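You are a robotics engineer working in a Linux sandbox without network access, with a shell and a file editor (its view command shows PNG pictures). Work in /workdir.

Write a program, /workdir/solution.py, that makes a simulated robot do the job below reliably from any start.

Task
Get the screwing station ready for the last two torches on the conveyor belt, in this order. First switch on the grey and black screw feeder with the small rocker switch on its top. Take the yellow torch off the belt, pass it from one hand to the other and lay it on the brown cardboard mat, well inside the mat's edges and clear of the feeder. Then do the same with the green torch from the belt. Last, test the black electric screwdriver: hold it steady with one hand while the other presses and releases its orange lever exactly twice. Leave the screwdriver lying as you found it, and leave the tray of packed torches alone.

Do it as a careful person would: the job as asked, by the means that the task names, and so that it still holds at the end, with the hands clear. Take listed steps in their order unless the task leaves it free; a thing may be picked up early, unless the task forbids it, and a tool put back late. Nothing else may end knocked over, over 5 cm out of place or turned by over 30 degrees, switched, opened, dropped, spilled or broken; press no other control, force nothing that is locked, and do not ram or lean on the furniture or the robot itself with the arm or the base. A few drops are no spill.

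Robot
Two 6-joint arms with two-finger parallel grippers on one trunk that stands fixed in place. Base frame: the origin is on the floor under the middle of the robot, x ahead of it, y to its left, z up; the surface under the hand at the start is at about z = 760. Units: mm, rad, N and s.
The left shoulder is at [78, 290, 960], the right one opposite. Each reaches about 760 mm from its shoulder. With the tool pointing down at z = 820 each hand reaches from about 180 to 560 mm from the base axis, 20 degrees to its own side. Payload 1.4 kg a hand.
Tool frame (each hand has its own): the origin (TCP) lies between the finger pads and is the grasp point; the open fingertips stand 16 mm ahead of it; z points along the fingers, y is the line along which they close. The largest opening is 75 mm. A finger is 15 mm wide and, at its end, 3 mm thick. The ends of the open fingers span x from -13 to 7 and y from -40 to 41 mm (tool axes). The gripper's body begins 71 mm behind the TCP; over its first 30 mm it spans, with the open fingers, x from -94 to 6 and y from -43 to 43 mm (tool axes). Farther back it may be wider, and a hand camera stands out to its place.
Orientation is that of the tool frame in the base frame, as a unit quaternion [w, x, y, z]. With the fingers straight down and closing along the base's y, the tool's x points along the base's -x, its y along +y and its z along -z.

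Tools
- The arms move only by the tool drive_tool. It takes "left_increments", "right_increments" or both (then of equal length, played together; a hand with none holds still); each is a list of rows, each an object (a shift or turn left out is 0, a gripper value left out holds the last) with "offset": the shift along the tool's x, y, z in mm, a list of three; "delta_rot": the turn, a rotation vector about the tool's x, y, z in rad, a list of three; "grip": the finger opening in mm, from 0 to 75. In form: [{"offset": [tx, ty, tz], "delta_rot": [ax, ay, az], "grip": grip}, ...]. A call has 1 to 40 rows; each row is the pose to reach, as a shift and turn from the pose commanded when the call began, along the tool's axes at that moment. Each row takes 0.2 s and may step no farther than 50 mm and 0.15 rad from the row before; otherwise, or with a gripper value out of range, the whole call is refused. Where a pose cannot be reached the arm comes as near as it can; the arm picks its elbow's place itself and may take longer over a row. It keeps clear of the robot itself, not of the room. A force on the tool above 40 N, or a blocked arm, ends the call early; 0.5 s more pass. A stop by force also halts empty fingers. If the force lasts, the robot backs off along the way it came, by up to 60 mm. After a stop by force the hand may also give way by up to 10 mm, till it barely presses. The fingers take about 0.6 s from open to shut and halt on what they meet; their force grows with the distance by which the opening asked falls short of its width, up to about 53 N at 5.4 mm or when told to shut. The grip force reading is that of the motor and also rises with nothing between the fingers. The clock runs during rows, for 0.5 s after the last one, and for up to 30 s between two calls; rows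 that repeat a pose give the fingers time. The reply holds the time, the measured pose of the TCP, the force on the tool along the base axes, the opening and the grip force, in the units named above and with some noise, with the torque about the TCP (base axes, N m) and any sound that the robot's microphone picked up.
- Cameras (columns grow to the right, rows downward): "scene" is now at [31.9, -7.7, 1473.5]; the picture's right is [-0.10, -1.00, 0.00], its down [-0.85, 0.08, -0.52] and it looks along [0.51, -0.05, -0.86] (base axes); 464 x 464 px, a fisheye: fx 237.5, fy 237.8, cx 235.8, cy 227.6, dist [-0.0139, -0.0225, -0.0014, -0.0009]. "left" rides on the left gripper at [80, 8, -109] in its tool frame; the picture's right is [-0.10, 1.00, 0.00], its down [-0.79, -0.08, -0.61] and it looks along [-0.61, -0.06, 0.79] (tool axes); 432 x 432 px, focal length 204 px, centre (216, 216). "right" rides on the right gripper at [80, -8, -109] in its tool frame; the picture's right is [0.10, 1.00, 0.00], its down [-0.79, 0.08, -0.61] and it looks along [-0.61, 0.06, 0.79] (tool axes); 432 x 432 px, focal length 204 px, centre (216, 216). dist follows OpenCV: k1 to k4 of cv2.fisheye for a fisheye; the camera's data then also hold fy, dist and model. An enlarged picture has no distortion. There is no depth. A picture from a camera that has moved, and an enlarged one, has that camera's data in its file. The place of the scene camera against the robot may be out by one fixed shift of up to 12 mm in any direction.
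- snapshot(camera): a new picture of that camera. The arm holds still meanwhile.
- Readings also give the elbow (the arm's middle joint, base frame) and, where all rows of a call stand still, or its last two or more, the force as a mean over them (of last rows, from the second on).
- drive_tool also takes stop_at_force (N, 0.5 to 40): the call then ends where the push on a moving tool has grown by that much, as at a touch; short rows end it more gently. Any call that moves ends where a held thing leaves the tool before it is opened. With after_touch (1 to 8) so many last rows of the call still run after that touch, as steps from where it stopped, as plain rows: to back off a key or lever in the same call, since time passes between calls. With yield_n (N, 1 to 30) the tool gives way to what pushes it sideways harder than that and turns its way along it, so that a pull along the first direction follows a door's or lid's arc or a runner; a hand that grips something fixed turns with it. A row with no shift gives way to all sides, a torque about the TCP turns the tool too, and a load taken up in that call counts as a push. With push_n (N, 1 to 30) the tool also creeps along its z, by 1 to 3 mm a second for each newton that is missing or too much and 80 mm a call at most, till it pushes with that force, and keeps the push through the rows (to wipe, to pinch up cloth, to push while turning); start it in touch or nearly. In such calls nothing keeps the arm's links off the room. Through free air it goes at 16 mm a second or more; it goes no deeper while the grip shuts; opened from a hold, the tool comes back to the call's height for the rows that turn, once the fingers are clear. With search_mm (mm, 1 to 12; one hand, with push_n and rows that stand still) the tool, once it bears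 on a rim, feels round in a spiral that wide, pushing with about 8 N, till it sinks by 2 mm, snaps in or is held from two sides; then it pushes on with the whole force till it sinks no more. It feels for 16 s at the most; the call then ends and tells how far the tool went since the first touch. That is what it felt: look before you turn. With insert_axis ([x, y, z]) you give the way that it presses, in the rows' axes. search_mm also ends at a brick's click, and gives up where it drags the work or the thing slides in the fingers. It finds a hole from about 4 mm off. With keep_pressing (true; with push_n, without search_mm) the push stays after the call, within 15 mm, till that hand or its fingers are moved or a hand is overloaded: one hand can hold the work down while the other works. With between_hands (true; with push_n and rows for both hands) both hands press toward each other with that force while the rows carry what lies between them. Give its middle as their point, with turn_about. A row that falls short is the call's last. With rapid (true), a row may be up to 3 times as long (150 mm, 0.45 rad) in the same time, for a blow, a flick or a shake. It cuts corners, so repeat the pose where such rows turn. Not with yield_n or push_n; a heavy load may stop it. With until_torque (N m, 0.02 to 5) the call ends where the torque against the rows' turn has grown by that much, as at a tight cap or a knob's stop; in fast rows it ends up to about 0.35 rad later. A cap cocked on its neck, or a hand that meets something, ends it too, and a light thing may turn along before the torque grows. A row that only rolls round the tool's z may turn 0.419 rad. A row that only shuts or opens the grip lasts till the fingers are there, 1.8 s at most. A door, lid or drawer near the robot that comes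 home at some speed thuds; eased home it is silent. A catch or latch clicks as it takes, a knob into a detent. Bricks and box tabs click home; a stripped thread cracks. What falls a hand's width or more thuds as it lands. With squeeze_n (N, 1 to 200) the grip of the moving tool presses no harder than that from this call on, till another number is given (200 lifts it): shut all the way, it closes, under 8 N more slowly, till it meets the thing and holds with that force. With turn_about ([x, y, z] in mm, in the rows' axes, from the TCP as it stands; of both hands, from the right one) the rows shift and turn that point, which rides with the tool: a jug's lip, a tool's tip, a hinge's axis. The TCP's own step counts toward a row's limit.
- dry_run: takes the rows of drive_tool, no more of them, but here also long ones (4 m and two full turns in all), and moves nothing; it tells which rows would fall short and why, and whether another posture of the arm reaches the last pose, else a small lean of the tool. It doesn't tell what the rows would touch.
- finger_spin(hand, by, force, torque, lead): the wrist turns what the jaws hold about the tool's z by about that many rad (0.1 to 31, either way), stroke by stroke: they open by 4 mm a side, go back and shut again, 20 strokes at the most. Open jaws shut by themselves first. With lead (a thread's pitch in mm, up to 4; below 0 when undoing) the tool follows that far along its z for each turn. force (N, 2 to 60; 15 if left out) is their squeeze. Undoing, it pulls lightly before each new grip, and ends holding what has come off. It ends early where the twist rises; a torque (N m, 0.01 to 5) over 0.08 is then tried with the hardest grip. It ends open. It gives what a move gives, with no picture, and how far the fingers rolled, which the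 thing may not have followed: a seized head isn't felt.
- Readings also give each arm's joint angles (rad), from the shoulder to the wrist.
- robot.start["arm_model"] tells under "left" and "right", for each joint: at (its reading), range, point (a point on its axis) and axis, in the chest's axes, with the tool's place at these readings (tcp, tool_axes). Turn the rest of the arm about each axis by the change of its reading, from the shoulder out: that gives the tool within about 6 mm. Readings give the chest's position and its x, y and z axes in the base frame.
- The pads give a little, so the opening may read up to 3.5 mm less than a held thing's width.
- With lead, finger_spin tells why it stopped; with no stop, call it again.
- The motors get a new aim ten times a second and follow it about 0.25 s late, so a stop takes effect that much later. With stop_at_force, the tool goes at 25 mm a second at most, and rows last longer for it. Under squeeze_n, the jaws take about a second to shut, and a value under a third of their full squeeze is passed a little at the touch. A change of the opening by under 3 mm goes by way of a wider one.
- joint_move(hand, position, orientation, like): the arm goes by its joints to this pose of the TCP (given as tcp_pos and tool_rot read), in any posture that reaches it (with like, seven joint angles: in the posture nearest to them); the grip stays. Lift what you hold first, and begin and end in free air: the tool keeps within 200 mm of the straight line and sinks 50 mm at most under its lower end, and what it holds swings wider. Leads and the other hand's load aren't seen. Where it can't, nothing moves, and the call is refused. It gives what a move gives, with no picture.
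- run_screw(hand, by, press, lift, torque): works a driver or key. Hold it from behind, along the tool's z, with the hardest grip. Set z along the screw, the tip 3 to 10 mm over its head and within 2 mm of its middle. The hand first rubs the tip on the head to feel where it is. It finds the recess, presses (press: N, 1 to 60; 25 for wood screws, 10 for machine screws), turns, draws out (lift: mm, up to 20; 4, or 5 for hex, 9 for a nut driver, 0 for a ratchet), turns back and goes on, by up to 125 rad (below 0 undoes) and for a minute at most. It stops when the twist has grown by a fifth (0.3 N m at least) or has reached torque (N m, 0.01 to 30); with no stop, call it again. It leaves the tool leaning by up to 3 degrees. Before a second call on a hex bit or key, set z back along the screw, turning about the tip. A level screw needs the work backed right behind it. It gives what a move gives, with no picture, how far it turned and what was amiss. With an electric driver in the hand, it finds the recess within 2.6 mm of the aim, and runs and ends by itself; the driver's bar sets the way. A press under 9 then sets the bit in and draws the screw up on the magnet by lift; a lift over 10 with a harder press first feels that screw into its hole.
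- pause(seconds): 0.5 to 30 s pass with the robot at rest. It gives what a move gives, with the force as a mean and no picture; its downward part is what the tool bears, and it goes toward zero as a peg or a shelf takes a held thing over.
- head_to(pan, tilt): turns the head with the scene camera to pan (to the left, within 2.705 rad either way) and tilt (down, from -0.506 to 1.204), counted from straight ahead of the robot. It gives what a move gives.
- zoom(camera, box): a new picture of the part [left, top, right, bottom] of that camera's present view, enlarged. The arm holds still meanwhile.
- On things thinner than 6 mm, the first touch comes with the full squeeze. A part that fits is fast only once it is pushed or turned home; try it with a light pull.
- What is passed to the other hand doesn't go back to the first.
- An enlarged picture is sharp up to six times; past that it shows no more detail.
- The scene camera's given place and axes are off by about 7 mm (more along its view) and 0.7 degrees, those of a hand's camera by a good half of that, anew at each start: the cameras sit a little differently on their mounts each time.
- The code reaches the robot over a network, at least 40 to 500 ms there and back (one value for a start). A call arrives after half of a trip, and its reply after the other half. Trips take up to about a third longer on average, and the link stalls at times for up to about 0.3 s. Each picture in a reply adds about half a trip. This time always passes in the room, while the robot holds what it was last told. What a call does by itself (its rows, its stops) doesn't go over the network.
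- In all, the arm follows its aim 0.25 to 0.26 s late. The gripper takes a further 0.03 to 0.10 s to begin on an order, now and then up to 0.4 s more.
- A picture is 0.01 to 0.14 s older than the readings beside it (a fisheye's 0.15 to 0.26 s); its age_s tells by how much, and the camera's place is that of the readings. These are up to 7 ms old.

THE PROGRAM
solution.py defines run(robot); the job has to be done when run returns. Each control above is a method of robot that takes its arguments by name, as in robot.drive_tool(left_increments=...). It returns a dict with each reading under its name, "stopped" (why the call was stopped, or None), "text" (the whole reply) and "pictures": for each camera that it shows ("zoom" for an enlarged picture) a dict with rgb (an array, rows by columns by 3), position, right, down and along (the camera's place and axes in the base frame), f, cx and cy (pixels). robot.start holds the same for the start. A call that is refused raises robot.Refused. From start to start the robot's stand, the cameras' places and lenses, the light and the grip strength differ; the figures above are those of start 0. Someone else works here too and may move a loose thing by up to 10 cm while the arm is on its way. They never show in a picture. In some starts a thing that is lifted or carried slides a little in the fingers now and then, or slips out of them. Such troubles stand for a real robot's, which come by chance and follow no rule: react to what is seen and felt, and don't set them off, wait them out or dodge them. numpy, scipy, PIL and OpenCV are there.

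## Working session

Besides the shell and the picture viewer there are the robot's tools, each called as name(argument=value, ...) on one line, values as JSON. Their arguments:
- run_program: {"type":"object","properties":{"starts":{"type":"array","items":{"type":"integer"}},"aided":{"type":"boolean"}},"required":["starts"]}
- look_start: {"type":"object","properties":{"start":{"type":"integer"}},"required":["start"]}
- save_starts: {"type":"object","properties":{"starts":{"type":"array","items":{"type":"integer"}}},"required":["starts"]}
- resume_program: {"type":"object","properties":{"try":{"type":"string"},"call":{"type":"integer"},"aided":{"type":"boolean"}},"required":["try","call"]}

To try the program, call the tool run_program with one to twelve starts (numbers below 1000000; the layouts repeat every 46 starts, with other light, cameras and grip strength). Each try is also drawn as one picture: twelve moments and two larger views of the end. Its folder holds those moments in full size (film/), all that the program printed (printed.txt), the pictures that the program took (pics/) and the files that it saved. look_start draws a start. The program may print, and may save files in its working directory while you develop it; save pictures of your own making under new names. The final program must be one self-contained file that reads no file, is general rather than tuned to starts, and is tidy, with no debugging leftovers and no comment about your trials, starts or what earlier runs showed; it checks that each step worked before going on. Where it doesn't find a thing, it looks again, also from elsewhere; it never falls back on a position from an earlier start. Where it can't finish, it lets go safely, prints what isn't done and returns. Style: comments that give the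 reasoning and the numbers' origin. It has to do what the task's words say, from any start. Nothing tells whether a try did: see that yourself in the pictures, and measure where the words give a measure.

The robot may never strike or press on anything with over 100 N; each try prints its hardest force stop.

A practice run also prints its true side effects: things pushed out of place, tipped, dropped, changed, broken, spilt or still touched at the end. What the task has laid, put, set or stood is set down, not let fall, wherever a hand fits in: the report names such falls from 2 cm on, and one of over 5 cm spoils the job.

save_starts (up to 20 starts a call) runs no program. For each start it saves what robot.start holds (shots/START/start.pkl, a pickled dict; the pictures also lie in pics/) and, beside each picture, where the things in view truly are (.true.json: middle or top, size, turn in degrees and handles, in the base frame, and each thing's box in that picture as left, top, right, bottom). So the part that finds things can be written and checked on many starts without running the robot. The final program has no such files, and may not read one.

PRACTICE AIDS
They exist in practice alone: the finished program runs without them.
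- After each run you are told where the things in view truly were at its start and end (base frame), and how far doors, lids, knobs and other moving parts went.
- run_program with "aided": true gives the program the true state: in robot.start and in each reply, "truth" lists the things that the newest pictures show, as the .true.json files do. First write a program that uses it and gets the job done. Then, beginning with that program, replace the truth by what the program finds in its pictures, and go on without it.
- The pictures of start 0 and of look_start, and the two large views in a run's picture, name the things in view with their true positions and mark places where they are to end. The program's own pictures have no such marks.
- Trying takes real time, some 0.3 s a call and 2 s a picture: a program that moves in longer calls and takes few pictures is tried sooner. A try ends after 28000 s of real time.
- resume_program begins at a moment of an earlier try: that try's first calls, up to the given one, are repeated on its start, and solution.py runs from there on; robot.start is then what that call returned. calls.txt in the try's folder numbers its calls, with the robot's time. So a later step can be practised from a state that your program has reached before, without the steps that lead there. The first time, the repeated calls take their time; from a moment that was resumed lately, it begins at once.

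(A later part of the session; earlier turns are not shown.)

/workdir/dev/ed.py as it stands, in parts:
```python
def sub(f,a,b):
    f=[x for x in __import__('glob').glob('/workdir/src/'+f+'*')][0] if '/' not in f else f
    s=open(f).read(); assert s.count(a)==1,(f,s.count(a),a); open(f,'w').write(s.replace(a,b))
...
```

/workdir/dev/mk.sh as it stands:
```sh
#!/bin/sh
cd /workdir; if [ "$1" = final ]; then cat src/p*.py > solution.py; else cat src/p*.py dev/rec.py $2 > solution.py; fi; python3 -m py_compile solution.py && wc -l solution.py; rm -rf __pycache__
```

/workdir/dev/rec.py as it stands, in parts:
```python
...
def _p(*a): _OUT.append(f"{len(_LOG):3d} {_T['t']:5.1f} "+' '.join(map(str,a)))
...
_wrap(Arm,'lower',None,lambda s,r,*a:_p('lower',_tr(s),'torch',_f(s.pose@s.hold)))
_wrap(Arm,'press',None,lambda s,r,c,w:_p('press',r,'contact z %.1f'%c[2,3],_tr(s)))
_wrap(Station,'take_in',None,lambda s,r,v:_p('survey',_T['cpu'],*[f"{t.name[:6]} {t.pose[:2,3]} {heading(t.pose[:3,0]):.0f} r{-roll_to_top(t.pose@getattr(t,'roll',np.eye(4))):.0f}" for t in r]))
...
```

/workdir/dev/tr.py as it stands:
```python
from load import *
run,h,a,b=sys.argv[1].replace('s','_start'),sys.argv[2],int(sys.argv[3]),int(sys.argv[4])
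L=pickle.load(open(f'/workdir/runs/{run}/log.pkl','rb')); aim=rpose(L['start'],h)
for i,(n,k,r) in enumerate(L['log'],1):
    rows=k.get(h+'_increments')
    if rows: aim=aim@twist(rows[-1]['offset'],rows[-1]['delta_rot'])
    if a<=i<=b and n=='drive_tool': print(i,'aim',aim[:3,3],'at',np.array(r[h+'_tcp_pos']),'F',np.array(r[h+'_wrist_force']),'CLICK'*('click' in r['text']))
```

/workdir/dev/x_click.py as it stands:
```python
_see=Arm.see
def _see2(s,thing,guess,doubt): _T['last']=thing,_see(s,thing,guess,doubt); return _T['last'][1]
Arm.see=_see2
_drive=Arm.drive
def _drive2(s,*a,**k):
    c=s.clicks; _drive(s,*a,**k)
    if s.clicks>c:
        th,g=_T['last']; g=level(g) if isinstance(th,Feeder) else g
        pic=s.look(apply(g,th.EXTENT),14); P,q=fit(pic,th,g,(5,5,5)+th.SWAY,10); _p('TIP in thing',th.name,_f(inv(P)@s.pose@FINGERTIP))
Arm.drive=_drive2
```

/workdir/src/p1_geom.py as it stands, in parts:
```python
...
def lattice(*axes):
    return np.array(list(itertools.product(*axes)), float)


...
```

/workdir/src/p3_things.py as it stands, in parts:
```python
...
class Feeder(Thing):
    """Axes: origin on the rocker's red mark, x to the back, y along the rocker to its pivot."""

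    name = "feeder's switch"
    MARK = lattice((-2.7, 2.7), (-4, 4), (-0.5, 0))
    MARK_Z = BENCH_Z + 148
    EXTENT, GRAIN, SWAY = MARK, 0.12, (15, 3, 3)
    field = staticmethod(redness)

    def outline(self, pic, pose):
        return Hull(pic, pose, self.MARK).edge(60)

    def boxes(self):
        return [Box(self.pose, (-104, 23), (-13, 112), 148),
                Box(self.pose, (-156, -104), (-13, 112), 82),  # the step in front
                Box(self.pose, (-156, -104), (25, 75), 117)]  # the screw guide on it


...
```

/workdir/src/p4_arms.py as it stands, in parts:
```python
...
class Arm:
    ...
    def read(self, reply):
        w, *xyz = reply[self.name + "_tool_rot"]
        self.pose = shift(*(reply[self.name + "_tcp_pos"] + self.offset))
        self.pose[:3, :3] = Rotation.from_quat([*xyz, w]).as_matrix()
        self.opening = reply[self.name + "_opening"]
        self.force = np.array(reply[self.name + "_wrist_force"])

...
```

```bash
cd /workdir && sed -n 1,330p src/p5_job.py
```

```text
# ------------------------------------------------------------------ the job

GAPE = 62  # opening round a torch (41 mm) or the screwdriver (37 mm)

# Grips on a torch: place along it, heading of the fingers, pitch. For the pass the hands
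# lean apart in a V, one at either end of the flat-sided body; upright, their bodies clash.
AT_TAIL, AT_NECK = (-62, 0, 44), (18, 180, 41)
OTHER_END = {AT_TAIL: AT_NECK, AT_NECK: AT_TAIL}
AT_MIDDLE = [(0, yaw, pitch) for pitch in (35, 20, 5) for yaw in (180, 0)]


def torch_stance(grip):
    along, yaw, pitch = grip
    return lambda torch, height: (torch @ shift(along, 0, 2) @ turn("z", yaw)
                                  @ shift(-0.4 * height, 0, height) @ tilted(pitch))


def holding_stance(screwdriver, height):
    """Astride the body just ahead of the lever, coming from the bit so the ring is in view."""
    return (screwdriver @ turn("x", roll_to_top(screwdriver)) @ shift(68 + 0.8 * height, 0, 3 + height)
            @ turn("z", 180) @ tilted(40))


def lever_stance(lean, yaw, pitch):
    """The fingertip over the lever's middle; lean 1 is square to it, 0 is from above."""
    return lambda screwdriver, height: (
        screwdriver @ shift(-0.3 * max(height - 12, 0), 0, 24.5 + height)
        @ turn("x", (1 - lean) * roll_to_top(screwdriver)) @ turn("z", yaw) @ tilted(pitch)
        @ inv(FINGERTIP))


def rocker_stance(feeder, pitch):
    """The fingertip over the mark, 2 mm outward, so that its 7 mm stay clear of the pivot."""
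    return lambda mark, height: (shift(*mark[:3, 3]) @ turn("z", heading(feeder[:3, 0]))
                                 @ shift(-0.5 * max(height - 12, 0), -2, height)
                                 @ tilted(pitch) @ inv(FINGERTIP))


class Station:
    """The bench as last seen, and the steps of the job."""

    LOOKOUTS = ((0.0, 0.95, 0), (0.25, 0.85, 90), (-0.25, 1.05, 160))  # pan, tilt, hands wider
    BENCH = Box(shift(), (0, 1000), (-1000, 1000), 2)
    TRUNK = Box(shift(), (-200, 165), (-400, 400), 140)  # as the robot itself keeps clear of it

    def __init__(self, robot):
        self.robot = robot
        self.arms = [Arm(robot, "left"), Arm(robot, "right")]
        self.torches = [Torch("yellow"), Torch("green")]
        self.feeder, self.screwdriver = Feeder(), Screwdriver()
        self.mat = self.tray = self.scene = self.lookout = None
        self.cast = colour_cast(robot.start["pictures"]["scene"]["rgb"])
        self.rocker_off = self.clicks_before_test = None

    # ---- looking

    def survey(self, *needed):
        """Find things with the scene camera, from other lookouts too if one is missing."""
        for lookout in self.LOOKOUTS:
            pan, tilt, wider = lookout
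            for arm in self.arms:
                self.park(arm, wider)
            if lookout != self.lookout:
                self.robot.head_to(pan=pan, tilt=tilt)
                self.robot.pause(seconds=0.5)
                self.scene = Picture(self.robot.snapshot(camera="scene")["pictures"]["scene"])
                self.lookout = lookout
            boxes = [self.scene.box_round(lattice((220, 780), ys, (BENCH_Z,)), 0)
                     for ys in ((-110, 500), (-500, 110))]
            zooms = [self.robot.zoom(camera="scene", box=box)["pictures"]["zoom"] for box in boxes]
            found = self.take_in(Overview(*(Picture(zoom, cast=self.cast) for zoom in zooms)))
            missing = [thing.name for thing in needed if thing not in found]
            if not missing:
                return
        raise Trouble("cannot find the " + " and the ".join(missing))

    def take_in(self, view):
        """Note where things are in an overview; gives those that were found."""
        if self.mat is None or self.tray is None:
            self.mat, self.tray = view.find_mat(), view.find_tray()
        if self.mat is None or self.tray is None:
            return []
        found = []
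        for thing, pose in ((self.feeder, view.find_feeder()), (self.screwdriver, view.find_screwdriver())):
            if pose is not None:
                thing.pose = pose
                found.append(thing)
        # At first sight a torch is named by its top and must lie off the mat. Later it may
        # have rolled over and look much like the other, so nearness counts as well.
        claims, taken = [], []
        for (number, patch), torch in itertools.product(enumerate(view.find_torches(self.tray)),
                                                        self.torches):
            new = torch.pose is None
            for roll in (0,) if new else (0, 90, 180, 270):
                likeness, seen = view.match(torch.colour, patch, roll)
                if likeness > 0.7 and not (new and self.mat.margin(patch[:3, 3]) > 0):
                    distance = 0 if new else gap(patch, torch.pose)[0]
                    claims.append((distance / 1000 - likeness, number, torch, seen))
        for _, number, torch, seen in sorted(claims, key=lambda claim: claim[0]):
            if torch not in found and number not in taken:
                torch.pose, torch.roll = seen.pose, seen.roll
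                found.append(torch)
                taken.append(number)
        return found

    # ---- finding room

    def other(self, arm):
        return self.arms[arm is self.arms[0]]

    def obstacles(self, but=None):
        things = [thing for thing in (self.feeder, self.screwdriver, *self.torches)
                  if thing is not but and thing.pose is not None
                  and all(thing is not arm.load for arm in self.arms)]
        return [self.tray] * bool(self.tray) + [box for thing in things for box in thing.boxes()]

    def room(self, pose, boxes):
        """How far a torch under this pose would lie from the mat's edges and from boxes."""
        rim = np.vstack([lattice((-84, -40, 0), (-20, 20), (0,)), lattice((45, 84), (-27, 27), (0,))])
        rim = apply(pose, rim) * (1, 1, 0)
        return min(self.mat.margin(rim).min(), *(box.distance(rim).min() for box in boxes))

    def ease(self, arm, poses, boxes, opening, balls=None):
        """The least reserve in mm over some poses: in reach, and to boxes and balls."""
        least = min(arm.slack(pose) for pose in poses) - 10
        if least < 0:
            return least - 100
        own = np.vstack([arm.balls(pose, opening) for pose in poses])
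        return min(least, clearance(own, boxes, balls), clearance(own - (*arm.offset, 0), [self.TRUNK]))

    def around(self, arm, grip=None):
        """What ease needs to judge a move of this arm as things stand."""
        other = self.other(arm)
        return self.obstacles(), max(arm.opening, grip or 0), other.balls(other.pose, other.opening)

    def travel(self, arm, goal, grip=None):
        """Go to a pose on the lowest way that keeps 30 mm, or what its ends have, from all."""
        scene = self.around(arm, grip)
        wanted = min(30, self.ease(arm, [arm.aim, goal], *scene) - 2)
        options = []
        for lift in (0, 30, 60, 100, 140, 180):
            top = min(arm.aim[2, 3], goal[2, 3]) + lift
            stops = [shift(z=top - end[2, 3]) @ end for end in (arm.aim, goal) if end[2, 3] < top]
            path = path_through([arm.aim, *stops, goal], 20, 6)
            # Near either end the way can be no freer than that end is.
            reserve = min(self.ease(arm, [pose], *scene)
                          - min(30, wanted + 0.1 * min(gap(pose, arm.aim)[0], gap(pose, goal)[0]))
                          for pose in path)
            options.append((reserve, stops))
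            if reserve >= 0:
                break
        stops = best_of(options, -22)
        if stops is None:
            raise Trouble(f"no free way for the {arm.name} hand")
        arm.move(*stops, goal, speed=16 if arm.load else 28, grip=grip)

    def park(self, arm, wider=0, pitch=55):
        """Hold a hand high ahead of its shoulder, outside the scene camera's view of the work."""
        goal = shift(440, arm.side * (370 + wider), BENCH_Z + 260) @ tilted(pitch)
        if max(gap(arm.aim, goal)) > 3:
            self.travel(arm, goal)

    def mat_middle(self):
        """The point of the mat that is farthest from its edges, the feeder and the tray."""
        points = np.insert(GRID, 2, 0, axis=2)
        room = np.min([box.distance(points) for box in (self.tray, *self.feeder.boxes())], axis=0)
        room = np.minimum(room, self.mat.margin(points))
        return GRID[room > room.max() - 8].mean(0)

    def plan_grip(self, torch, pose, arms, grips):
        """The first of these arms and grips that has room, else the one with the most."""
        boxes = self.obstacles(torch)
        return best_of([(min(12, self.ease(arm, [torch_stance(grip)(pose, h) for h in (0, 45, 100)],
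                                           boxes, GAPE)), (arm, grip))
                        for grip in grips for arm in arms], 3)

    def plan_pass(self, torch, giver, grip):
        """Where to hold the torch out: with room for both hands, low, and over free mat."""
        boxes, middle = self.obstacles(torch), self.mat_middle()
        stances = torch_stance(grip), torch_stance(OTHER_END[grip])

        def meeting(x, y, height, yaw, pitch, roll):
            return (shift(*(middle + (x, y)), BENCH_Z + height) @ turn("z", giver.side * (yaw - 90))
                    @ turn("y", pitch) @ turn("x", giver.side * roll) @ turn("z", grip[1]))

        def cost(values):
            pose = meeting(*values)
            ease = min(self.ease(arm, [stance(pose, 0), stance(pose, 90)], [*boxes, self.BENCH], GAPE)
                       for arm, stance in zip((giver, self.other(giver)), stances))
            ease = min(ease, clearance(Torch.balls(pose), [*boxes, self.BENCH]))
            return (np.abs(values) @ (0.02, 0.02, 0.15, 0, 0.25, 0.1)
                    - min(ease, 38) - 0.25 * min(self.room(pose, boxes), 30))

        bounds = [(-60, 100), (-100, 100), (70, 190), (-35, 25), (-15, 15), (0, 20)]
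        return meeting(*differential_evolution(cost, bounds, maxiter=40, popsize=8, seed=0, polish=False).x)

    def plan_spot(self, arm):
        """Where to lay the torch: as far from edges and other things as the hand allows."""
        torch, boxes, middle, spots = arm.load, self.obstacles(), self.mat_middle(), {}
        neighbour = self.torches[torch is self.torches[0]]
        fixtures = self.obstacles(neighbour)
        for yaw, along, across in itertools.product(range(0, 360, 15), range(-30, 31, 15),
                                                    range(-90, 91, 15)):
            pose = shift(*middle) @ turn("z", yaw) @ shift(along, across) @ Torch.LYING
            spacing = self.room(pose, boxes)
            if spacing > 15:
                tool = pose @ inv(arm.hold)
                ease = self.ease(arm, [tool, shift(z=50) @ tool], boxes, GAPE)
                if ease > 8:  # the other torch may lie 35 mm nearer than all else
                    room = min(self.room(pose, fixtures), spacing + 35)
                    spots[yaw, along, across] = room + min(ease, 22), pose
        options = list(spots.values())
        if not torch.taker:  # only put down to be taken up again with a grip fit for the pass
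            options = [(score + 100 * bool(self.plan_grip(torch, pose, self.arms, OTHER_END)), pose)
                       for (_, along, _), (score, pose) in spots.items() if along == 0]
        elif torch is self.torches[0]:
            # Leave a good spot 90 mm beside it, and room for the hand that fetches the next.
            choice = self.plan_grip(neighbour, neighbour.pose, self.arms, OTHER_END)
            fetcher, grip = choice or (arm, AT_TAIL)
            hand = fetcher.balls(torch_stance(grip)(neighbour.pose, 0), GAPE)
            options = [(min(score, spots.get((yaw, along, across + step), (0,))[0]) + 0.01 * score
                        + min(clearance(Torch.balls(pose), [], hand), 45), pose)
                       for (yaw, along, across), (score, pose) in spots.items() for step in (-90, 90)]
        spot = best_of(options, -np.inf)
        if spot is None:
            raise Trouble("no room on the mat")
        return spot

    # ---- handling

    def reach_for(self, arm, thing, stance, heights, tolerance, grip):
        """Hover over a thing that the scene camera found, then close in on it by sight."""
        self.travel(arm, stance(thing.pose, heights[0]), grip)
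        seen = arm.see(thing, thing.pose, 65)
        if np.hypot(*(thing.pose - seen)[:2, 3]) > 28:
            # It has been moved, or the cameras disagree. A new overview tells which.
            self.let_go()
            self.survey(thing)
            if gap(seen, thing.pose)[0] < 70:
                arm.agree(seen, thing.pose)
            raise Trouble(f"the {thing.name} is not quite where it was seen")
        return arm.close_in(thing, arm.agree(seen, thing.pose), stance, heights[1:], tolerance)

    def take_hold(self, arm, torch, seen):
        """Shut the fingers, which centres and squares the torch between them."""
        hold = inv(arm.pose) @ seen
        arm.grip(0)
        if not 33 < arm.opening < 47:
            raise Trouble(f"the {arm.name} hand missed the {torch.name}")
        across = np.array([0, np.sign(hold[1, 1]), 0])
        hold = twist((0, 0, 0), np.cross(hold[:3, 1], across)) @ hold
        hold[1, 3] = 0
        arm.load, arm.hold = torch, hold

    def draw_back(self, arm):
        """Up, and a little back the way that the fingers lean, as far as there is room."""
        def reserve(step):
            return sum(min(15, self.ease(arm, [shift(*share * step) @ arm.aim], *self.around(arm)))
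                       for share in (0.3, 0.6, 1))

        steps = [np.r_[-back * arm.aim[:2, 2], rise] for rise in (80, 60, 40) for back in (40, 20, 0)]
        arm.move(shift(*max(steps, key=reserve)) @ arm.aim, speed=12)

    def pick_up(self, torch, arm, grip):
        seen = self.reach_for(arm, torch, torch_stance(grip), (100, 48, 0), 2.5, GAPE)
        self.take_hold(arm, torch, seen)
        arm.move(shift(z=55) @ arm.pose)
        arm.check_hold()

    def pass_over(self, giver, grip, meeting):
        torch, taker = giver.load, self.other(giver)
        self.travel(giver, meeting @ inv(giver.hold))
        giver.check_hold()
        giver.settle(meeting @ inv(giver.hold), 6)
        # The hands are meant to be 34 mm apart. If the torch has slid, the taker gives way.
        hand = giver.balls(meeting @ inv(giver.hold), giver.opening, loaded=False)
        stances = [torch_stance(np.add(grip, (k * np.sign(grip[0]), 0, k))) for k in range(8)]
        stance = best_of([(min(33, clearance(taker.balls(stance(meeting, 0), 75), [], hand)), stance)
                          for stance in stances], 27)
        if stance is None:
            raise Trouble(f"the {torch.name} has slid too far to be passed")
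        self.travel(taker, stance(meeting, 90), 75)
        seen = taker.see(torch, giver.pose @ giver.hold, 60)
        seen = taker.close_in(torch, seen, stance, (48, 0), 2.5)
        self.take_hold(taker, torch, seen)
        giver.load = None
        giver.grip(GAPE)
        taker.grip(0)
        taker.check_hold()
        torch.taker = taker
        self.draw_back(giver)
        self.park(giver)

    def lay_down(self, arm):
        """Lay the held torch on the mat; gives its pose as the hand reckons it."""
        spot = self.plan_spot(arm)
        self.travel(arm, shift(z=50) @ spot @ inv(arm.hold))
        arm.check_hold()
        arm.settle(shift(z=40) @ spot @ inv(arm.hold), 4)
        return self.set_down(arm)

    def set_down(self, arm):
        arm.lower()
        torch, arm.load = arm.load, None
        torch.pose = arm.pose @ arm.hold
        arm.move(shift(z=5) @ arm.aim, speed=3)  # takes the push off, so the hand won't dip
        arm.grip(GAPE)
        self.draw_back(arm)
        return torch.pose

    def let_go(self, on_the_spot=False):
        """After trouble: empty hands draw back first, then a held torch is put down."""
        reply = self.robot.pause(seconds=0.5)
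        for arm in self.arms:
            arm.read(reply)
            if arm.opening < 20:
                arm.load = None
        for arm in sorted(self.arms, key=lambda arm: (bool(arm.load), arm.opening)):
            if arm.load and not self.other(arm).load:
                (self.set_down if on_the_spot else self.lay_down)(arm)
            elif arm.pose[2, 3] < BENCH_Z + 180:
                arm.load = None
                if 5 < arm.opening < GAPE - 5:
                    arm.grip(GAPE)
                self.draw_back(arm)
            self.park(arm)

    # ---- the steps

    def get_ready(self):
```

```bash
cd /workdir && sed -n '331,$p' src/p5_job.py
```

```text
        for arm in self.arms:
            for wider, pitch in ((0, 55), (60, 65), (120, 48)):
                self.park(arm, wider, pitch)
                if arm.calibrate():
                    break

    def switch_on(self):
        """The marked end of the rocker stands 12 degrees up when off and as far down when on."""
        feeder = self.feeder
        stances = [rocker_stance(feeder.pose, pitch) for pitch in (15, 20, 25, 30, 35, 40)]
        choice = best_of([(min(30, *(arm.slack(stance(feeder.pose, h)) for h in (0, 60))), (arm, stance))
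                          for arm in self.arms[::-1] for stance in stances], 8)
        if choice is None:
            raise Trouble("the switch is out of reach")
        arm, stance = choice
        mark = self.reach_for(arm, feeder, stance, (60, 28, 11), 1.2, 0)
        if self.rocker_off is None:
            self.rocker_off = roll_to_top(mark)
        if self.rocker_off - roll_to_top(mark) < 12:
            arm.press(stance(mark, 0), np.array([0, 0, -1.0]), 6)
            mark = arm.see(feeder, level(mark), 10)
        if self.rocker_off - roll_to_top(mark) < 12:  # a click alone doesn't prove it
            raise Trouble("the rocker has not tipped")
        arm.move(stance(mark, 60))
        # Most of the offset is the scene camera's error, so the other arm starts from it too.
        self.other(arm).agree(shift(*self.other(arm).offset), shift(*arm.offset))

    def move_torch(self, torch):
        choice = meeting = None
        if not torch.taker:
            choice = self.plan_grip(torch, torch.pose, self.arms, OTHER_END)
            meeting = self.plan_pass(torch, *choice) if choice else None
        if meeting is None:  # passed already and so kept in that hand, or in too tight a place
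            choice = self.plan_grip(torch, torch.pose, [torch.taker] if torch.taker else self.arms, AT_MIDDLE)
        if choice is None:
            raise Trouble(f"no hand can get at the {torch.name}")
        arm, grip = choice
        self.pick_up(torch, arm, grip)
        if meeting is not None:
            self.pass_over(arm, OTHER_END[grip], meeting)
            arm = torch.taker
        laid = self.lay_down(arm)
        self.survey(torch)
        if gap(laid, torch.pose)[0] < 35:
            arm.agree(laid, torch.pose)
        if not torch.taker:
            raise Trouble(f"the {torch.name} has yet to be passed")
        if not self.lies_well(torch):
            raise Trouble(f"the {torch.name} lies too near an edge or the feeder")

    def lies_well(self, torch):
        return self.room(torch.pose, self.feeder.boxes()) > 25

    def plan_test(self):
        """Which hand holds the screwdriver, and the freest stance for the other."""
        pose, boxes, options = self.screwdriver.pose, self.obstacles(self.screwdriver), []
        for holder in self.arms:
            holding = self.ease(holder, [holding_stance(pose, h) for h in (0, 90)], boxes, GAPE)
            balls = holder.balls(holding_stance(pose, 0), 35)
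            for lean, yaw, pitch in lattice((0.2, 0.45, 0.7), range(-40, 41, 10), (36, 40, 44)):
                stance = lever_stance(lean, yaw, pitch)
                ease = self.ease(self.other(holder), [stance(pose, h) for h in (0, 60)], boxes, 0, balls)
                if min(ease, holding) > 2:
                    options.append((min(ease, 22) + 3 * lean - 0.03 * abs(yaw) - 0.1 * pitch, (holder, stance)))
        return best_of(options, -np.inf)

    def presses(self):
        """Each press that takes gives one click; the count lasts over all attempts."""
        clicks = sum(arm.clicks for arm in self.arms)
        if self.clicks_before_test is None:
            self.clicks_before_test = clicks
        return clicks - self.clicks_before_test

    def test_screwdriver(self):
        if self.presses() >= 2:
            return
        tool = self.screwdriver
        choice = self.plan_test()
        if choice is None:
            raise Trouble("no room for both hands at the screwdriver")
        holder, stance = choice
        presser, as_found = self.other(holder), tool.pose
        self.reach_for(holder, tool, holding_stance, (90, 42, 0), 1.5, GAPE)
        holder.grip(0, squeeze=35)
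        seen = None
        while self.presses() < 2:
            holder.read(self.robot.pause(seconds=0.5))
            if not 28 < holder.opening < 43:
                raise Trouble("the screwdriver is not in the fingers")
            if seen is None:
                seen = self.reach_for(presser, tool, stance, (60, 28, 12), 1.2, 0)
            else:
                seen = presser.close_in(tool, seen, stance, (12,), 1.2)
            if self.presses() < 2 and not presser.press(stance(seen, 0), -seen[:3, 2], 12):
                raise Trouble("the lever did not click")
        self.draw_back(presser)
        self.park(presser)
        holder.grip(GAPE)
        self.draw_back(holder)
        self.survey(tool)
        if max(gap(as_found, tool.pose)) > 20:
            print("The screwdriver no longer lies quite as it was found.")

    def check_torches(self):
        for torch in self.torches:
            if not self.lies_well(torch):
                self.move_torch(torch)


def run(robot):
    station = Station(robot)
    yellow, green = station.torches
    steps = [("look round", station.get_ready, []),
             ("switch on the feeder", station.switch_on, [station.feeder]),
             ("pass and lay the yellow torch", lambda: station.move_torch(yellow), [yellow]),
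             ("pass and lay the green torch", lambda: station.move_torch(green), [green]),
             ("see that both torches lie well", station.check_torches, []),
             ("test the screwdriver", station.test_screwdriver, [station.screwdriver]),
             ("see that the torches still lie well", station.check_torches, [])]
    mishaps, failures = (Trouble, robot.Refused), 0
    while steps and failures < 8:
        name, step, needed = steps[0]
        try:
            if failures:
                station.let_go()
            if needed or failures:
                station.survey(*needed)
            step()
            print("Done:", name)
            steps, failures = steps[1:], 0
        except mishaps as mishap:
            print(f"Trouble ({name}): {mishap}")
            failures += 1
    if steps:
        for on_the_spot in (False, True):
            with contextlib.suppress(*mishaps):
                station.let_go(on_the_spot)
        print("Not done:", "; ".join(name for name, _, _ in steps))
```

```bash
cd /workdir && cat dev/ed.py dev/s.py && python3 - <<'E'
import sys; sys.path.insert(0,'dev')
from ed import *
s=open('dev/rec.py').read().replace("lambda s,r,c,w:_p('press'","lambda s,r,c,w,d:_p('press'"); open('dev/rec.py','w').write(s)
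sub('p3',"MARK = lattice((-2.7, 2.7), (-4, 4), (-0.5, 0))","MARK = lattice((-2.63, 2.63), (-3.9, 3.9), (-0.5, 0))")
E
sh dev/mk.sh dev dev/x_click.py
```

```text
def sub(f,a,b):
    f=[x for x in __import__('glob').glob('/workdir/src/'+f+'*')][0] if '/' not in f else f
    s=open(f).read(); assert s.count(a)==1,(f,s.count(a),a); open(f,'w').write(s.replace(a,b))
def between(f,a,b,new):
    f=[x for x in __import__('glob').glob('/workdir/src/'+f+'*')][0] if '/' not in f else f
    s=open(f).read(); i=s.index(a); j=s.index(b,i) if b else len(s); open(f,'w').write(s[:i]+new+s[j:])
import sys,glob,re
for p in sys.argv[1:]:
  for r in sorted(glob.glob(f'/workdir/runs/{p}*'),key=lambda r:(r[:17],int(r.split('start')[1]))):
    T=open(r+'/dbg.txt').read()
    H=re.findall(r'hold (\w)\w+ at (\S+) z (\S+) pitch (\S+)',T)
    q=[float(x) for x in re.findall(r' q (\S+)',T)]
    print(r.split('/')[-1],' '.join(f'{a}{b},{c},{d}' for a,b,c,d in H),'minq %.2f'%min(q),'clicks',T.count('click'),'False',T.count('False'))
    for l in T.split('\n'):
        if ('TEXT' in l and "['heard: click']" not in l) or 'Trouble' in l: print('    ',l[:220])
1337 solution.py
```

run_program(starts=[13,21])

```text
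start 13: the program ran to its end; ended at 370 s after 251 calls; force stops 0; side effects: none; picture: runs/016_start13/film.png
truly, at the start (base frame, mm): feeder power switch middle [571.0, -157.0, 904.0], turned to -12.0 degrees (shut -12.0, open 12.0); unscrewed torch middle [653.0, 100.0, 782.0], turned -90.0 degrees; taped cardboard mat top [435.0, 120.0, 762.0], turned -90.0 degrees; unscrewed torch middle [654.0, 220.0, 782.0], turned -90.0 degrees; electric screwdriver middle [376.0, -193.0, 782.0], turned -165.0 degrees; screwdriver lever middle [364.0, -196.0, 799.0], turned to -0.0 degrees (shut 0.0, open 4.0); torch plug slider middle [350.0, 303.0, 861.0], slid to 0.0 (shut 0.0, open 16.0); torch switch middle [436.0, 304.0, 873.0], slid to -0.0 (shut 0.0, open 5.0); screwed torch middle [413.0, 308.0, 853.0], turned 92.0 degrees; screwdriver bit middle [343.0, -65.0, 781.0], turned to -0.0 degrees (shut 0.0, open 360.0); screwed torch middle [379.0, 352.0, 824.0], turned -63.0 degrees; screw feeder middle [508.0, -108.0, 832.0], turned -94.0 degrees; screwed torch middle [425.0, 327.0, 791.0], turned -88.0 degrees; screwed torch middle [413.0, 404.0, 834.0], turned 86.0 degrees; screwed torch middle [377.0, 381.0, 788.0], turned -88.0 degrees; screw box middle [469.0, -293.0, 790.0], turned -88.0 degrees
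truly, at the end (base frame, mm): feeder power switch middle [571.0, -157.0, 904.0], turned to 12.0 degrees (shut -12.0, open 12.0); unscrewed torch middle [429.0, 104.0, 785.0], turned 106.0 degrees; taped cardboard mat top [435.0, 120.0, 762.0], turned -90.0 degrees; unscrewed torch middle [421.0, 197.0, 785.0], turned 107.0 degrees; electric screwdriver middle [377.0, -193.0, 781.0], turned -165.0 degrees; screwdriver lever middle [364.0, -197.0, 799.0], turned to -0.0 degrees (shut 0.0, open 4.0); screwed torch middle [413.0, 308.0, 853.0], turned 92.0 degrees; torch plug slider middle [350.0, 303.0, 861.0], slid to 0.0 (shut 0.0, open 16.0); screwed torch middle [413.0, 404.0, 834.0], turned 86.0 degrees; screwed torch middle [379.0, 352.0, 824.0], turned -63.0 degrees; screwed torch middle [376.0, 444.0, 826.0], turned -61.0 degrees; screwed torch middle [425.0, 327.0, 791.0], turned -88.0 degrees; screwed torch middle [377.0, 381.0, 788.0], turned -88.0 degrees; screwed torch middle [360.0, 496.0, 835.0], turned 105.0 degrees; screwed torch middle [415.0, 438.0, 788.0], turned -89.0 degrees; screwed torch middle [366.0, 546.0, 874.0], turned 118.0 degrees
truly, parts that move: feeder power switch turns from -12 (shut) to 12 (open) degrees: -12 at the start, -12 to 12 on the way, 12 at the end; screwdriver lever turns from 0 (shut) to 4 (open) degrees: -0 at the start, -0 to 3.6 on the way, -0 at the end; torch plug slider slides from 0 (shut) to 16 (open) mm: 0 at the start, 0 to 0 on the way, 0 at the end; torch switch slides from 0 (shut) to 5 (open) mm: -0 at the start, -0 to -0 on the way, -0 at the end; screwdriver bit turns from 0 (shut) to 360 (open) degrees: -0 at the start, -0 to 39990 on the way, 39990 at the end; direction switch slides from 0 (shut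) to 6 (open) mm: 0 at the start, 0 to 0 on the way, 0 at the end
Trouble (switch on the feeder): the feeder's switch is not quite where it was seen

start 21: the program ran to its end; ended at 339 s after 204 calls; force stops 0; side effects: none; picture: runs/016_start21/film.png
truly, at the start (base frame, mm): feeder power switch middle [471.0, -157.0, 904.0], turned to -12.0 degrees (shut -12.0, open 12.0); unscrewed torch middle [553.0, 100.0, 782.0], turned -90.0 degrees; taped cardboard mat top [335.0, 120.0, 762.0], turned -90.0 degrees; unscrewed torch middle [554.0, 220.0, 782.0], turned -90.0 degrees; electric screwdriver middle [276.0, -193.0, 782.0], turned -165.0 degrees; screwdriver lever middle [264.0, -196.0, 799.0], turned to -0.0 degrees (shut 0.0, open 4.0); torch switch middle [345.0, 307.0, 872.0], slid to -0.0 (shut 0.0, open 5.0); direction switch middle [285.0, -263.0, 795.0], slid to 0.0 (shut 0.0, open 6.0); torch plug slider middle [260.0, 307.0, 860.0], slid to 0.0 (shut 0.0, open 16.0); screwed torch middle [322.0, 311.0, 853.0], turned 92.0 degrees; screw box middle [369.0, -293.0, 790.0], turned -88.0 degrees; feeder plug middle [459.0, -420.0, 845.0], turned -90.0 degrees; bit box middle [290.0, -425.0, 771.0], turned -94.0 degrees; spare bit middle [304.0, -425.0, 766.0], turned 179.0 degrees; spare bit middle [290.0, -425.0, 766.0], turned 176.0 degrees; screwed torch middle [280.0, 353.0, 824.0], turned -62.0 degrees
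truly, at the end (base frame, mm): feeder power switch middle [471.0, -157.0, 904.0], turned to 12.0 degrees (shut -12.0, open 12.0); unscrewed torch middle [359.0, 91.0, 785.0], turned 92.0 degrees; taped cardboard mat top [335.0, 120.0, 762.0], turned -90.0 degrees; unscrewed torch middle [360.0, 184.0, 785.0], turned 92.0 degrees; electric screwdriver middle [277.0, -193.0, 782.0], turned -165.0 degrees; screwdriver lever middle [264.0, -196.0, 799.0], turned to -0.0 degrees (shut 0.0, open 4.0); torch switch middle [345.0, 307.0, 872.0], slid to -0.0 (shut 0.0, open 5.0); feeder plug middle [459.0, -420.0, 845.0], turned -90.0 degrees; screwed torch middle [322.0, 311.0, 853.0], turned 92.0 degrees; screwed torch middle [312.0, 406.0, 834.0], turned 83.0 degrees; torch plug slider middle [260.0, 307.0, 860.0], slid to 0.0 (shut 0.0, open 16.0); screwed torch middle [280.0, 353.0, 824.0], turned -62.0 degrees; feeder cord middle [445.0, -321.0, 771.0]; screw box middle [369.0, -293.0, 790.0], turned -88.0 degrees; screwed torch middle [276.0, 445.0, 825.0], turned -61.0 degrees; screwed torch middle [277.0, 382.0, 789.0], turned -87.0 degrees
truly, parts that move: feeder power switch turns from -12 (shut) to 12 (open) degrees: -12 at the start, -12 to 12 on the way, 12 at the end; screwdriver lever turns from 0 (shut) to 4 (open) degrees: -0 at the start, -0 to 2.9 on the way, -0 at the end; torch switch slides from 0 (shut) to 5 (open) mm: -0 at the start, -0 to -0 on the way, -0 at the end; direction switch slides from 0 (shut) to 6 (open) mm: 0 at the start, 0 to 0 on the way, 0 at the end; torch plug slider slides from 0 (shut) to 16 (open) mm: 0 at the start, 0 to 0 on the way, 0 at the end; screwdriver bit turns from 0 (shut) to 360 (open) degrees: -0 at the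 start, -0 to 50982.7 on the way, 50982.7 at the end
```

```bash
cd /workdir && python3 dev/s.py 016; grep -h -E "TIP|press" runs/016*/dbg.txt
```

```text
016_start13 l-61,1,44 l-61,0,44 r17,2,43 r18,3,44 l-61,-2,45 l-62,-2,45 r21,1,40 r21,2,43 minq 0.78 clicks 3 False 0
      15  19.6 ## Trouble (switch on the feeder): the feeder's switch is not quite where it was seen
016_start21 l-61,3,43 l-60,2,44 r21,1,43 r20,3,45 l-59,4,44 l-59,4,44 r19,6,46 r19,8,49 minq 0.79 clicks 3 False 0
 51  62.7 TIP in thing feeder's switch [ 3.4 -0.6 -0.4][-172.7   33.7 -170.1]
 56  69.8 press True contact z 917.1 925.3/1 924.4/1 923.0/2 919.7/1 918.9/2 918.0/1 916.7/2 916.5/5 917.0/-2 927.8/-2 939.8/-2 932.8/-0
218 321.6 TIP in thing screwdriver [-1.5  1.3 25.1][163.   36.1 168.1]
222 327.4 press True contact z 801.2 811.5/-1 810.6/1 808.6/0 806.7/1 805.5/1 803.5/1 801.9/2 800.4/3 799.3/4 798.8/5 810.2/-1 818.7/-1 815.2/-1
240 347.9 TIP in thing screwdriver [-1.8  0.7 25.1][163.   35.7 168.1]
243 352.7 press True contact z 801.5 810.8/1 808.7/2 807.4/1 806.6/0 804.6/2 802.3/1 801.7/3 800.2/4 799.1/5 814.2/-2 815.7/-2
 29  38.1 TIP in thing feeder's switch [ 2.  -2.8 -0.1][-175.9   14.9 -167.5]
 32  43.0 press True contact z 924.7 933.9/-1 933.9/-0 933.5/0 932.2/1 928.2/2 926.9/2 924.0/2 923.8/3 933.5/-2 940.6/-2
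176 293.0 TIP in thing screwdriver [-0.8  4.4 28.1][159.1  32.1 142.6]
180 299.2 press True contact z 813.5 824.1/1 822.2/2 819.9/2 817.7/2 816.3/2 813.5/1 813.3/2 812.5/2 813.5/2 827.8/-3 831.0/-1 829.6/-0
192 314.3 TIP in thing screwdriver [-1.9  4.4 28.2][158.4  32.5 142.3]
196 320.5 press True contact z 813.7 823.2/1 820.2/2 819.2/1 819.2/1 818.0/0 817.1/2 814.3/3 812.3/2 812.0/3 827.5/-3 832.8/-1 829.9/1
```

View /workdir/runs/016_start21/film.png

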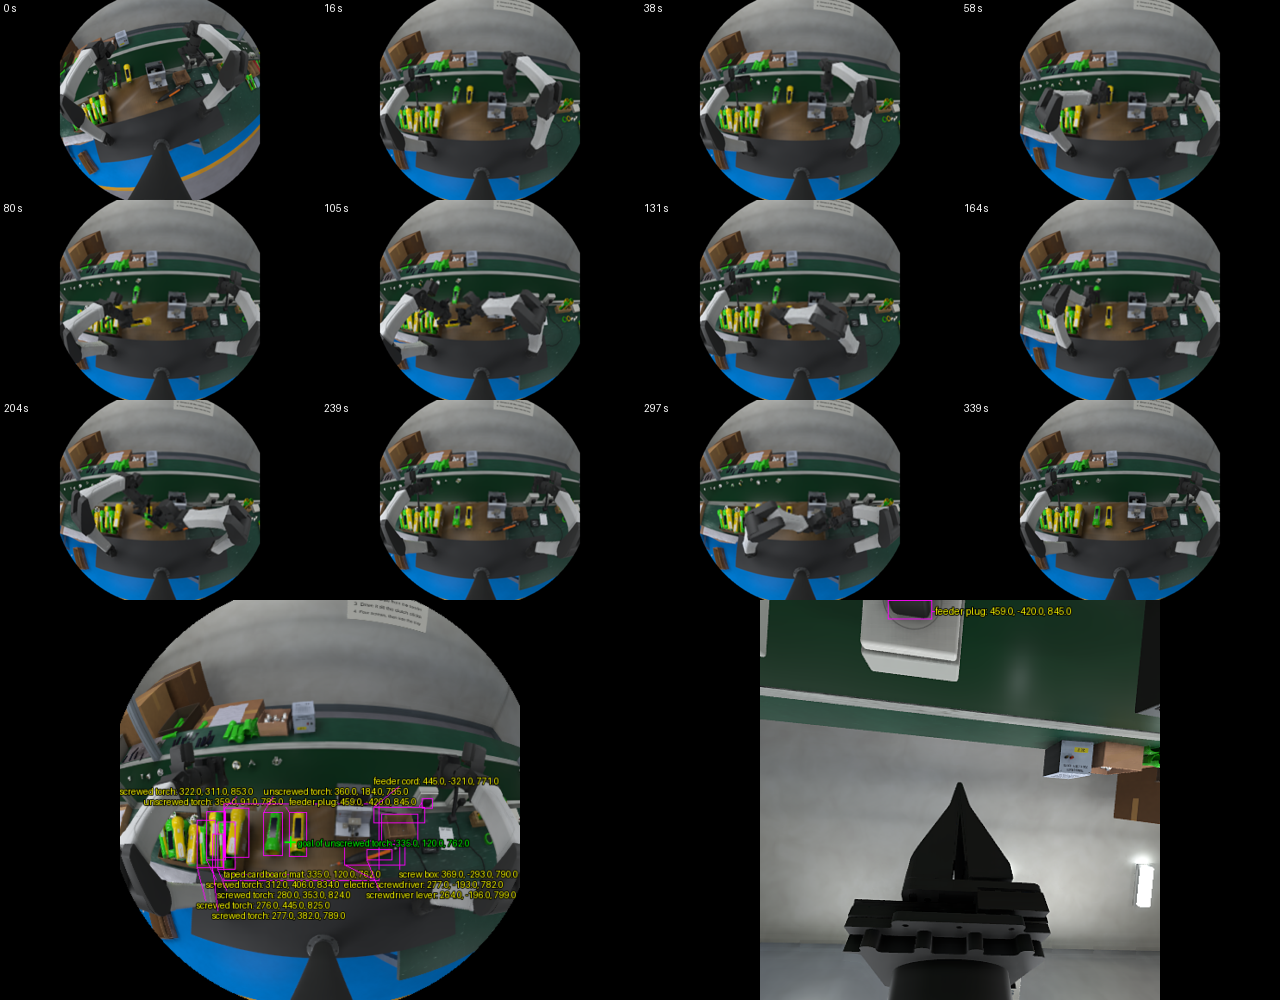

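```bash
cd /workdir && grep -v settle runs/016_start13/dbg.txt | sed -n 1,30p; python3 dev/tr.py 016s13 right 36 57;  grep -v settle runs/016_start21/dbg.txt | sed -n 1,16p; python3 dev/tr.py 016s21 right 18 33
```

```text
  2   3.0 calib left True [-3.  -4.4  0.8]
  4   6.4 calib right True [ 5.5  0.3 -5. ]
  4   6.4 ## Done: look round
  9   9.6 survey 0.9 feeder [ 614.7 -161.3] -3 r0 screwd [ 411.4 -187.5] 106 r-44 yellow [701.6 105.4] -1 r-5 green  [709.7 232. ] 2 r-5
 11  14.8   fit 0 r feeder q 1.00  [ 571.3 -164.6  900.7][ -4.3   2.5 -15.1] d [-43.2  -6.   -7.3][ -0.8   2.5 -15.1]
 15  19.6 survey 1.0 feeder [ 614.7 -161.3] -4 r0 screwd [ 411.5 -187.5] 106 r-44 yellow [701.6 105.4] -1 r-6 green  [709.6 231.7] 2 r-6
 15  19.6 offset right [43.5  3.3  0. ]
 15  19.6 ## Trouble (switch on the feeder): the feeder's switch is not quite where it was seen
 19  24.1 survey 0.9 feeder [ 614.7 -161.3] -3 r0 screwd [ 411.5 -187.5] 106 r-44 yellow [702.1 105.2] -1 r-5 green  [709.7 231.8] 2 r-6
 21  28.8   fit 1 r feeder q 1.00  [ 569.7 -167.1  900.9][ -3.6   2.2 -15. ] d [-1.4 -2.6 -7.1][ -0.1   2.2 -15. ]
 21  28.8 offset right [45.   5.8  0. ]
 23  31.4   fit 2 r feeder q 1.00  [ 572.7 -166.2  900.3][ -5.    3.  -15.9] d [ 2.9  1.2 -0.2][-1.2  1.1 -0.9]
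 28  37.1   fit 3 r feeder q 1.00  [ 574.4 -162.4  900.5][ -5.3   3.1 -16.2] d [1.4 3.7 1.3][-0.2  0.2 -0.3]
 33  42.3   fit 4 r feeder q 1.00  [ 574.  -161.4  900.6][ -5.1   3.1 -16.2] d [-0.5  1.   0.3][ 0.1 -0.  -0. ]
 38  47.5   fit 5 r feeder q 1.00  [ 574.  -161.4  900.9][ -5.3   3.  -16.1] d [-0.  -0.2  0.3][-0.2 -0.2  0.1]
 43  52.6   fit 6 r feeder q 1.00  [ 574.1 -161.7  900.9][ -5.3   3.  -16.2] d [ 0.1 -0.3 -0.1][-0.   0.1 -0. ]
 50  62.7 TEXT ['heard: click']
 51  62.7   fit 7 r feeder q 1.00  [ 571.6 -162.8  901.2][-5.1  3.8  8.1] d [-2.4 -1.3  0.3][0.2 3.8 8.1]
 51  62.7 TIP in thing feeder's switch [ 3.4 -0.6 -0.4][-172.7   33.7 -170.1]
 56  69.8 press True contact z 917.1 925.3/1 924.4/1 923.0/2 919.7/1 918.9/2 918.0/1 916.7/2 916.5/5 917.0/-2 927.8/-2 939.8/-2 932.8/-0
 57  69.8   fit 8 r feeder q 1.00  [ 571.6 -163.2  901.3][-5.4  3.2  7.6] d [-2.4 -1.7  0.4][-0.1  3.2  7.6]
 58  72.4 offset left [45.   5.8  0. ]
 58  72.4 ## Done: switch on the feeder
 62  76.8 survey 1.0 feeder [ 613.2 -162.1] -3 r0 screwd [ 411.5 -187.5] 106 r-44 yellow [701.6 105.3] -1 r-5 green  [709.4 231.3] 1 r-7
 62  76.8 plan_pass 2.7 left (-62, 0, 44) [446.8  71.1 865.4][-110.9   12.4   10.7] mid [472.7 127.1]
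 64  84.7   fit 9 l yellow q 0.94 like 1.00 [652.2  91.1 803.1][-0.5 -4.8 -1.9] d [ -3.3 -10.2  18.2][ 0.3 -2.2  3.6]
 64  84.7 offset left [49.4 14.2  0. ]
 66  87.3   fit 10 l yellow q 0.97 like 1.00 [652.3  89.1 799.7][-0.4 -5.4 -1.8] d [-0.2 -1.9 -3.4][ 0.1 -0.7  0.1]
 70  92.4   fit 11 l yellow q 0.95 like 1.00 [651.8  92.9 797.2][-0.1 -6.4 -1.2] d [-0.7  3.9 -2.3][ 0.2 -0.9  0.7]
 74  96.4   fit 12 l yellow q 0.99 like 1.00 [651.8  93.2 797.8][-0.1 -6.4 -1.2] d [0.  0.3 0.6][ 0. -0. -0.]
36 aim [ 570.1 -161.4  924.7] at [ 572.1 -162.6  928. ] F [0.2 0.4 1.7] 
37 aim [ 568.9 -162.   924.5] at [ 570.1 -163.2  925.4] F [1. 0. 0.] 
39 aim [ 569.7 -162.   927.2] at [ 569.3 -163.7  925.1] F [-3.8 -2.  -3. ] 
40 aim [ 571.3 -161.6  930.3] at [ 571.7 -162.7  931.3] F [-4.  -1.5 -2.1] 
41 aim [ 570.5 -162.1  927.1] at [ 571.8 -162.6  931.3] F [1.9 0.2 2.1] 
42 aim [ 569.6 -162.8  923.9] at [ 569.8 -163.5  925.1] F [2.3 0.2 2. ] 
44 aim [ 570.5 -162.8  921.9] at [ 570.9 -163.4  925.3] F [ 1.  -0.2  1.4] 
45 aim [ 570.6 -162.9  919.9] at [ 571.  -163.1  924.4] F [ 2.2 -0.1  1. ] 
46 aim [ 570.6 -163.2  917.9] at [ 571.3 -163.3  923. ] F [1.6 0.3 2. ] 
47 aim [ 570.4 -163.4  915.9] at [ 570.7 -163.3  919.7] F [ 0.4 -0.2  1.2] 
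48 aim [ 570.6 -163.5  913.9] at [ 571.3 -163.5  918.9] F [2.1 0.3 1.6] 
49 aim [ 570.4 -163.6  911.9] at [ 571.6 -163.4  918. ] F [-2.2 -0.7  1.2] 
50 aim [ 570.  -163.7  909.9] at [ 571.8 -163.4  916.7] F [1.5 0.4 2.2] CLICK
52 aim [ 569.4 -163.7  907.9] at [ 571.8 -163.6  916.5] F [5.1 1.6 4.6] 
53 aim [ 567.4 -163.6  922.5] at [ 570.1 -164.1  917. ] F [-1.4 -0.6 -1.5] 
54 aim [ 567.1 -163.   936.6] at [ 566.7 -164.5  927.8] F [-1.3  0.4 -1.8] 
55 aim [ 570.2 -162.   939.9] at [ 570.4 -163.1  939.8] F [-4.4 -1.3 -2.1] 
56 aim [ 569.6 -162.4  931.2] at [ 570.1 -163.1  932.8] F [-4.9 -1.4 -0.2] 
  2   3.0 calib left True [ 0.6 -2.2 -3.3]
  4   6.5 calib right True [2.4 0.3 3.6]
  4   6.5 ## Done: look round
  9  10.0 survey 0.9 feeder [ 478.8 -162. ] -4 r0 screwd [ 282.9 -191.4] 106 r-43 green  [567.  223.7] -1 r4 yellow [564.9  99. ] -1 r-6
 11  15.3   fit 0 r feeder q 1.00  [ 470.9 -156.4  909.8][ -4.   -0.8 -10.6] d [-8.2  5.   1.8][  0.2  -0.8 -10.6]
 11  15.3 offset right [ 7.8 -5.6  0. ]
 14  19.2   fit 1 r feeder q 1.00  [ 471.  -156.3  908.7][ -4.7  -1.3 -11.6] d [ 0.   0.3 -1.1][-0.7 -0.4 -1. ]
 16  21.3   fit 2 r feeder q 1.00  [ 471.  -156.9  908.4][ -4.5  -1.2 -11.4] d [ 0.  -0.5 -0.5][0.2 0.1 0.1]
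 21  27.1   fit 3 r feeder q 1.00  [ 471.6 -158.5  908.3][ -5.   -1.1 -11.8] d [ 0.7 -1.5 -0.4][-0.4  0.1 -0.3]
 28  38.1 TEXT ['heard: click']
 29  38.1   fit 4 r feeder q 0.98  [ 469.4 -158.5  908.2][-5.1  0.  11.8] d [-2.1 -0.2 -0.1][-0.1  0.  11.8]
 29  38.1 TIP in thing feeder's switch [ 2.  -2.8 -0.1][-175.9   14.9 -167.5]
 32  43.0 press True contact z 924.7 933.9/-1 933.9/-0 933.5/0 932.2/1 928.2/2 926.9/2 924.0/2 923.8/3 933.5/-2 940.6/-2
 33  43.0   fit 5 r feeder q 1.00  [ 469.7 -157.3  908.4][-4.7 -0.2 12.1] d [-1.9  1.   0.1][ 0.2 -0.2 12.1]
 34  45.9 offset left [ 7.8 -5.6  0. ]
 34  45.9 ## Done: switch on the feeder
18 aim [ 471.7 -159.4  930.7] at [ 471.9 -158.3  933.5] F [-5.2 -0.3 -0.3] 
19 aim [ 471.9 -160.1  933. ] at [ 471.8 -158.4  933.7] F [-3.  -0.1 -0.9] 
20 aim [ 472.2 -160.6  935. ] at [ 471.7 -159.8  933.7] F [-1.9 -1.  -0.1] 
22 aim [ 472.9 -161.1  933. ] at [ 471.9 -160.   933.9] F [-3.3  0.  -1. ] 
23 aim [ 473.5 -161.5  931. ] at [ 472.  -160.2  933.9] F [-1.5  0.6 -0.3] 
24 aim [ 474.  -161.8  929. ] at [ 473.2 -161.6  933.5] F [-1.4 -0.3  0.1] 
25 aim [ 473.7 -161.   927. ] at [ 474.1 -161.   932.2] F [-0.8 -0.8  1.4] 
26 aim [ 472.7 -160.7  925. ] at [ 473.5 -161.1  928.2] F [1.5 0.8 1.9] 
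27 aim [ 472.1 -160.3  923. ] at [ 472.9 -160.5  926.9] F [1.  0.8 1.7] 
28 aim [ 472.  -160.4  921. ] at [ 472.4 -161.4  924. ] F [2.9 1.  2.5] CLICK
30 aim [ 472.2 -159.8  919. ] at [ 472.3 -160.9  923.8] F [ 0.7 -0.9  3.1] 
31 aim [ 471.6 -158.7  934.9] at [ 471.5 -160.5  933.5] F [-2.8 -1.2 -1.5] 
32 aim [ 471.8 -158.   941.1] at [ 471.6 -160.1  940.6] F [-4.9 -2.3 -2. ] 
```

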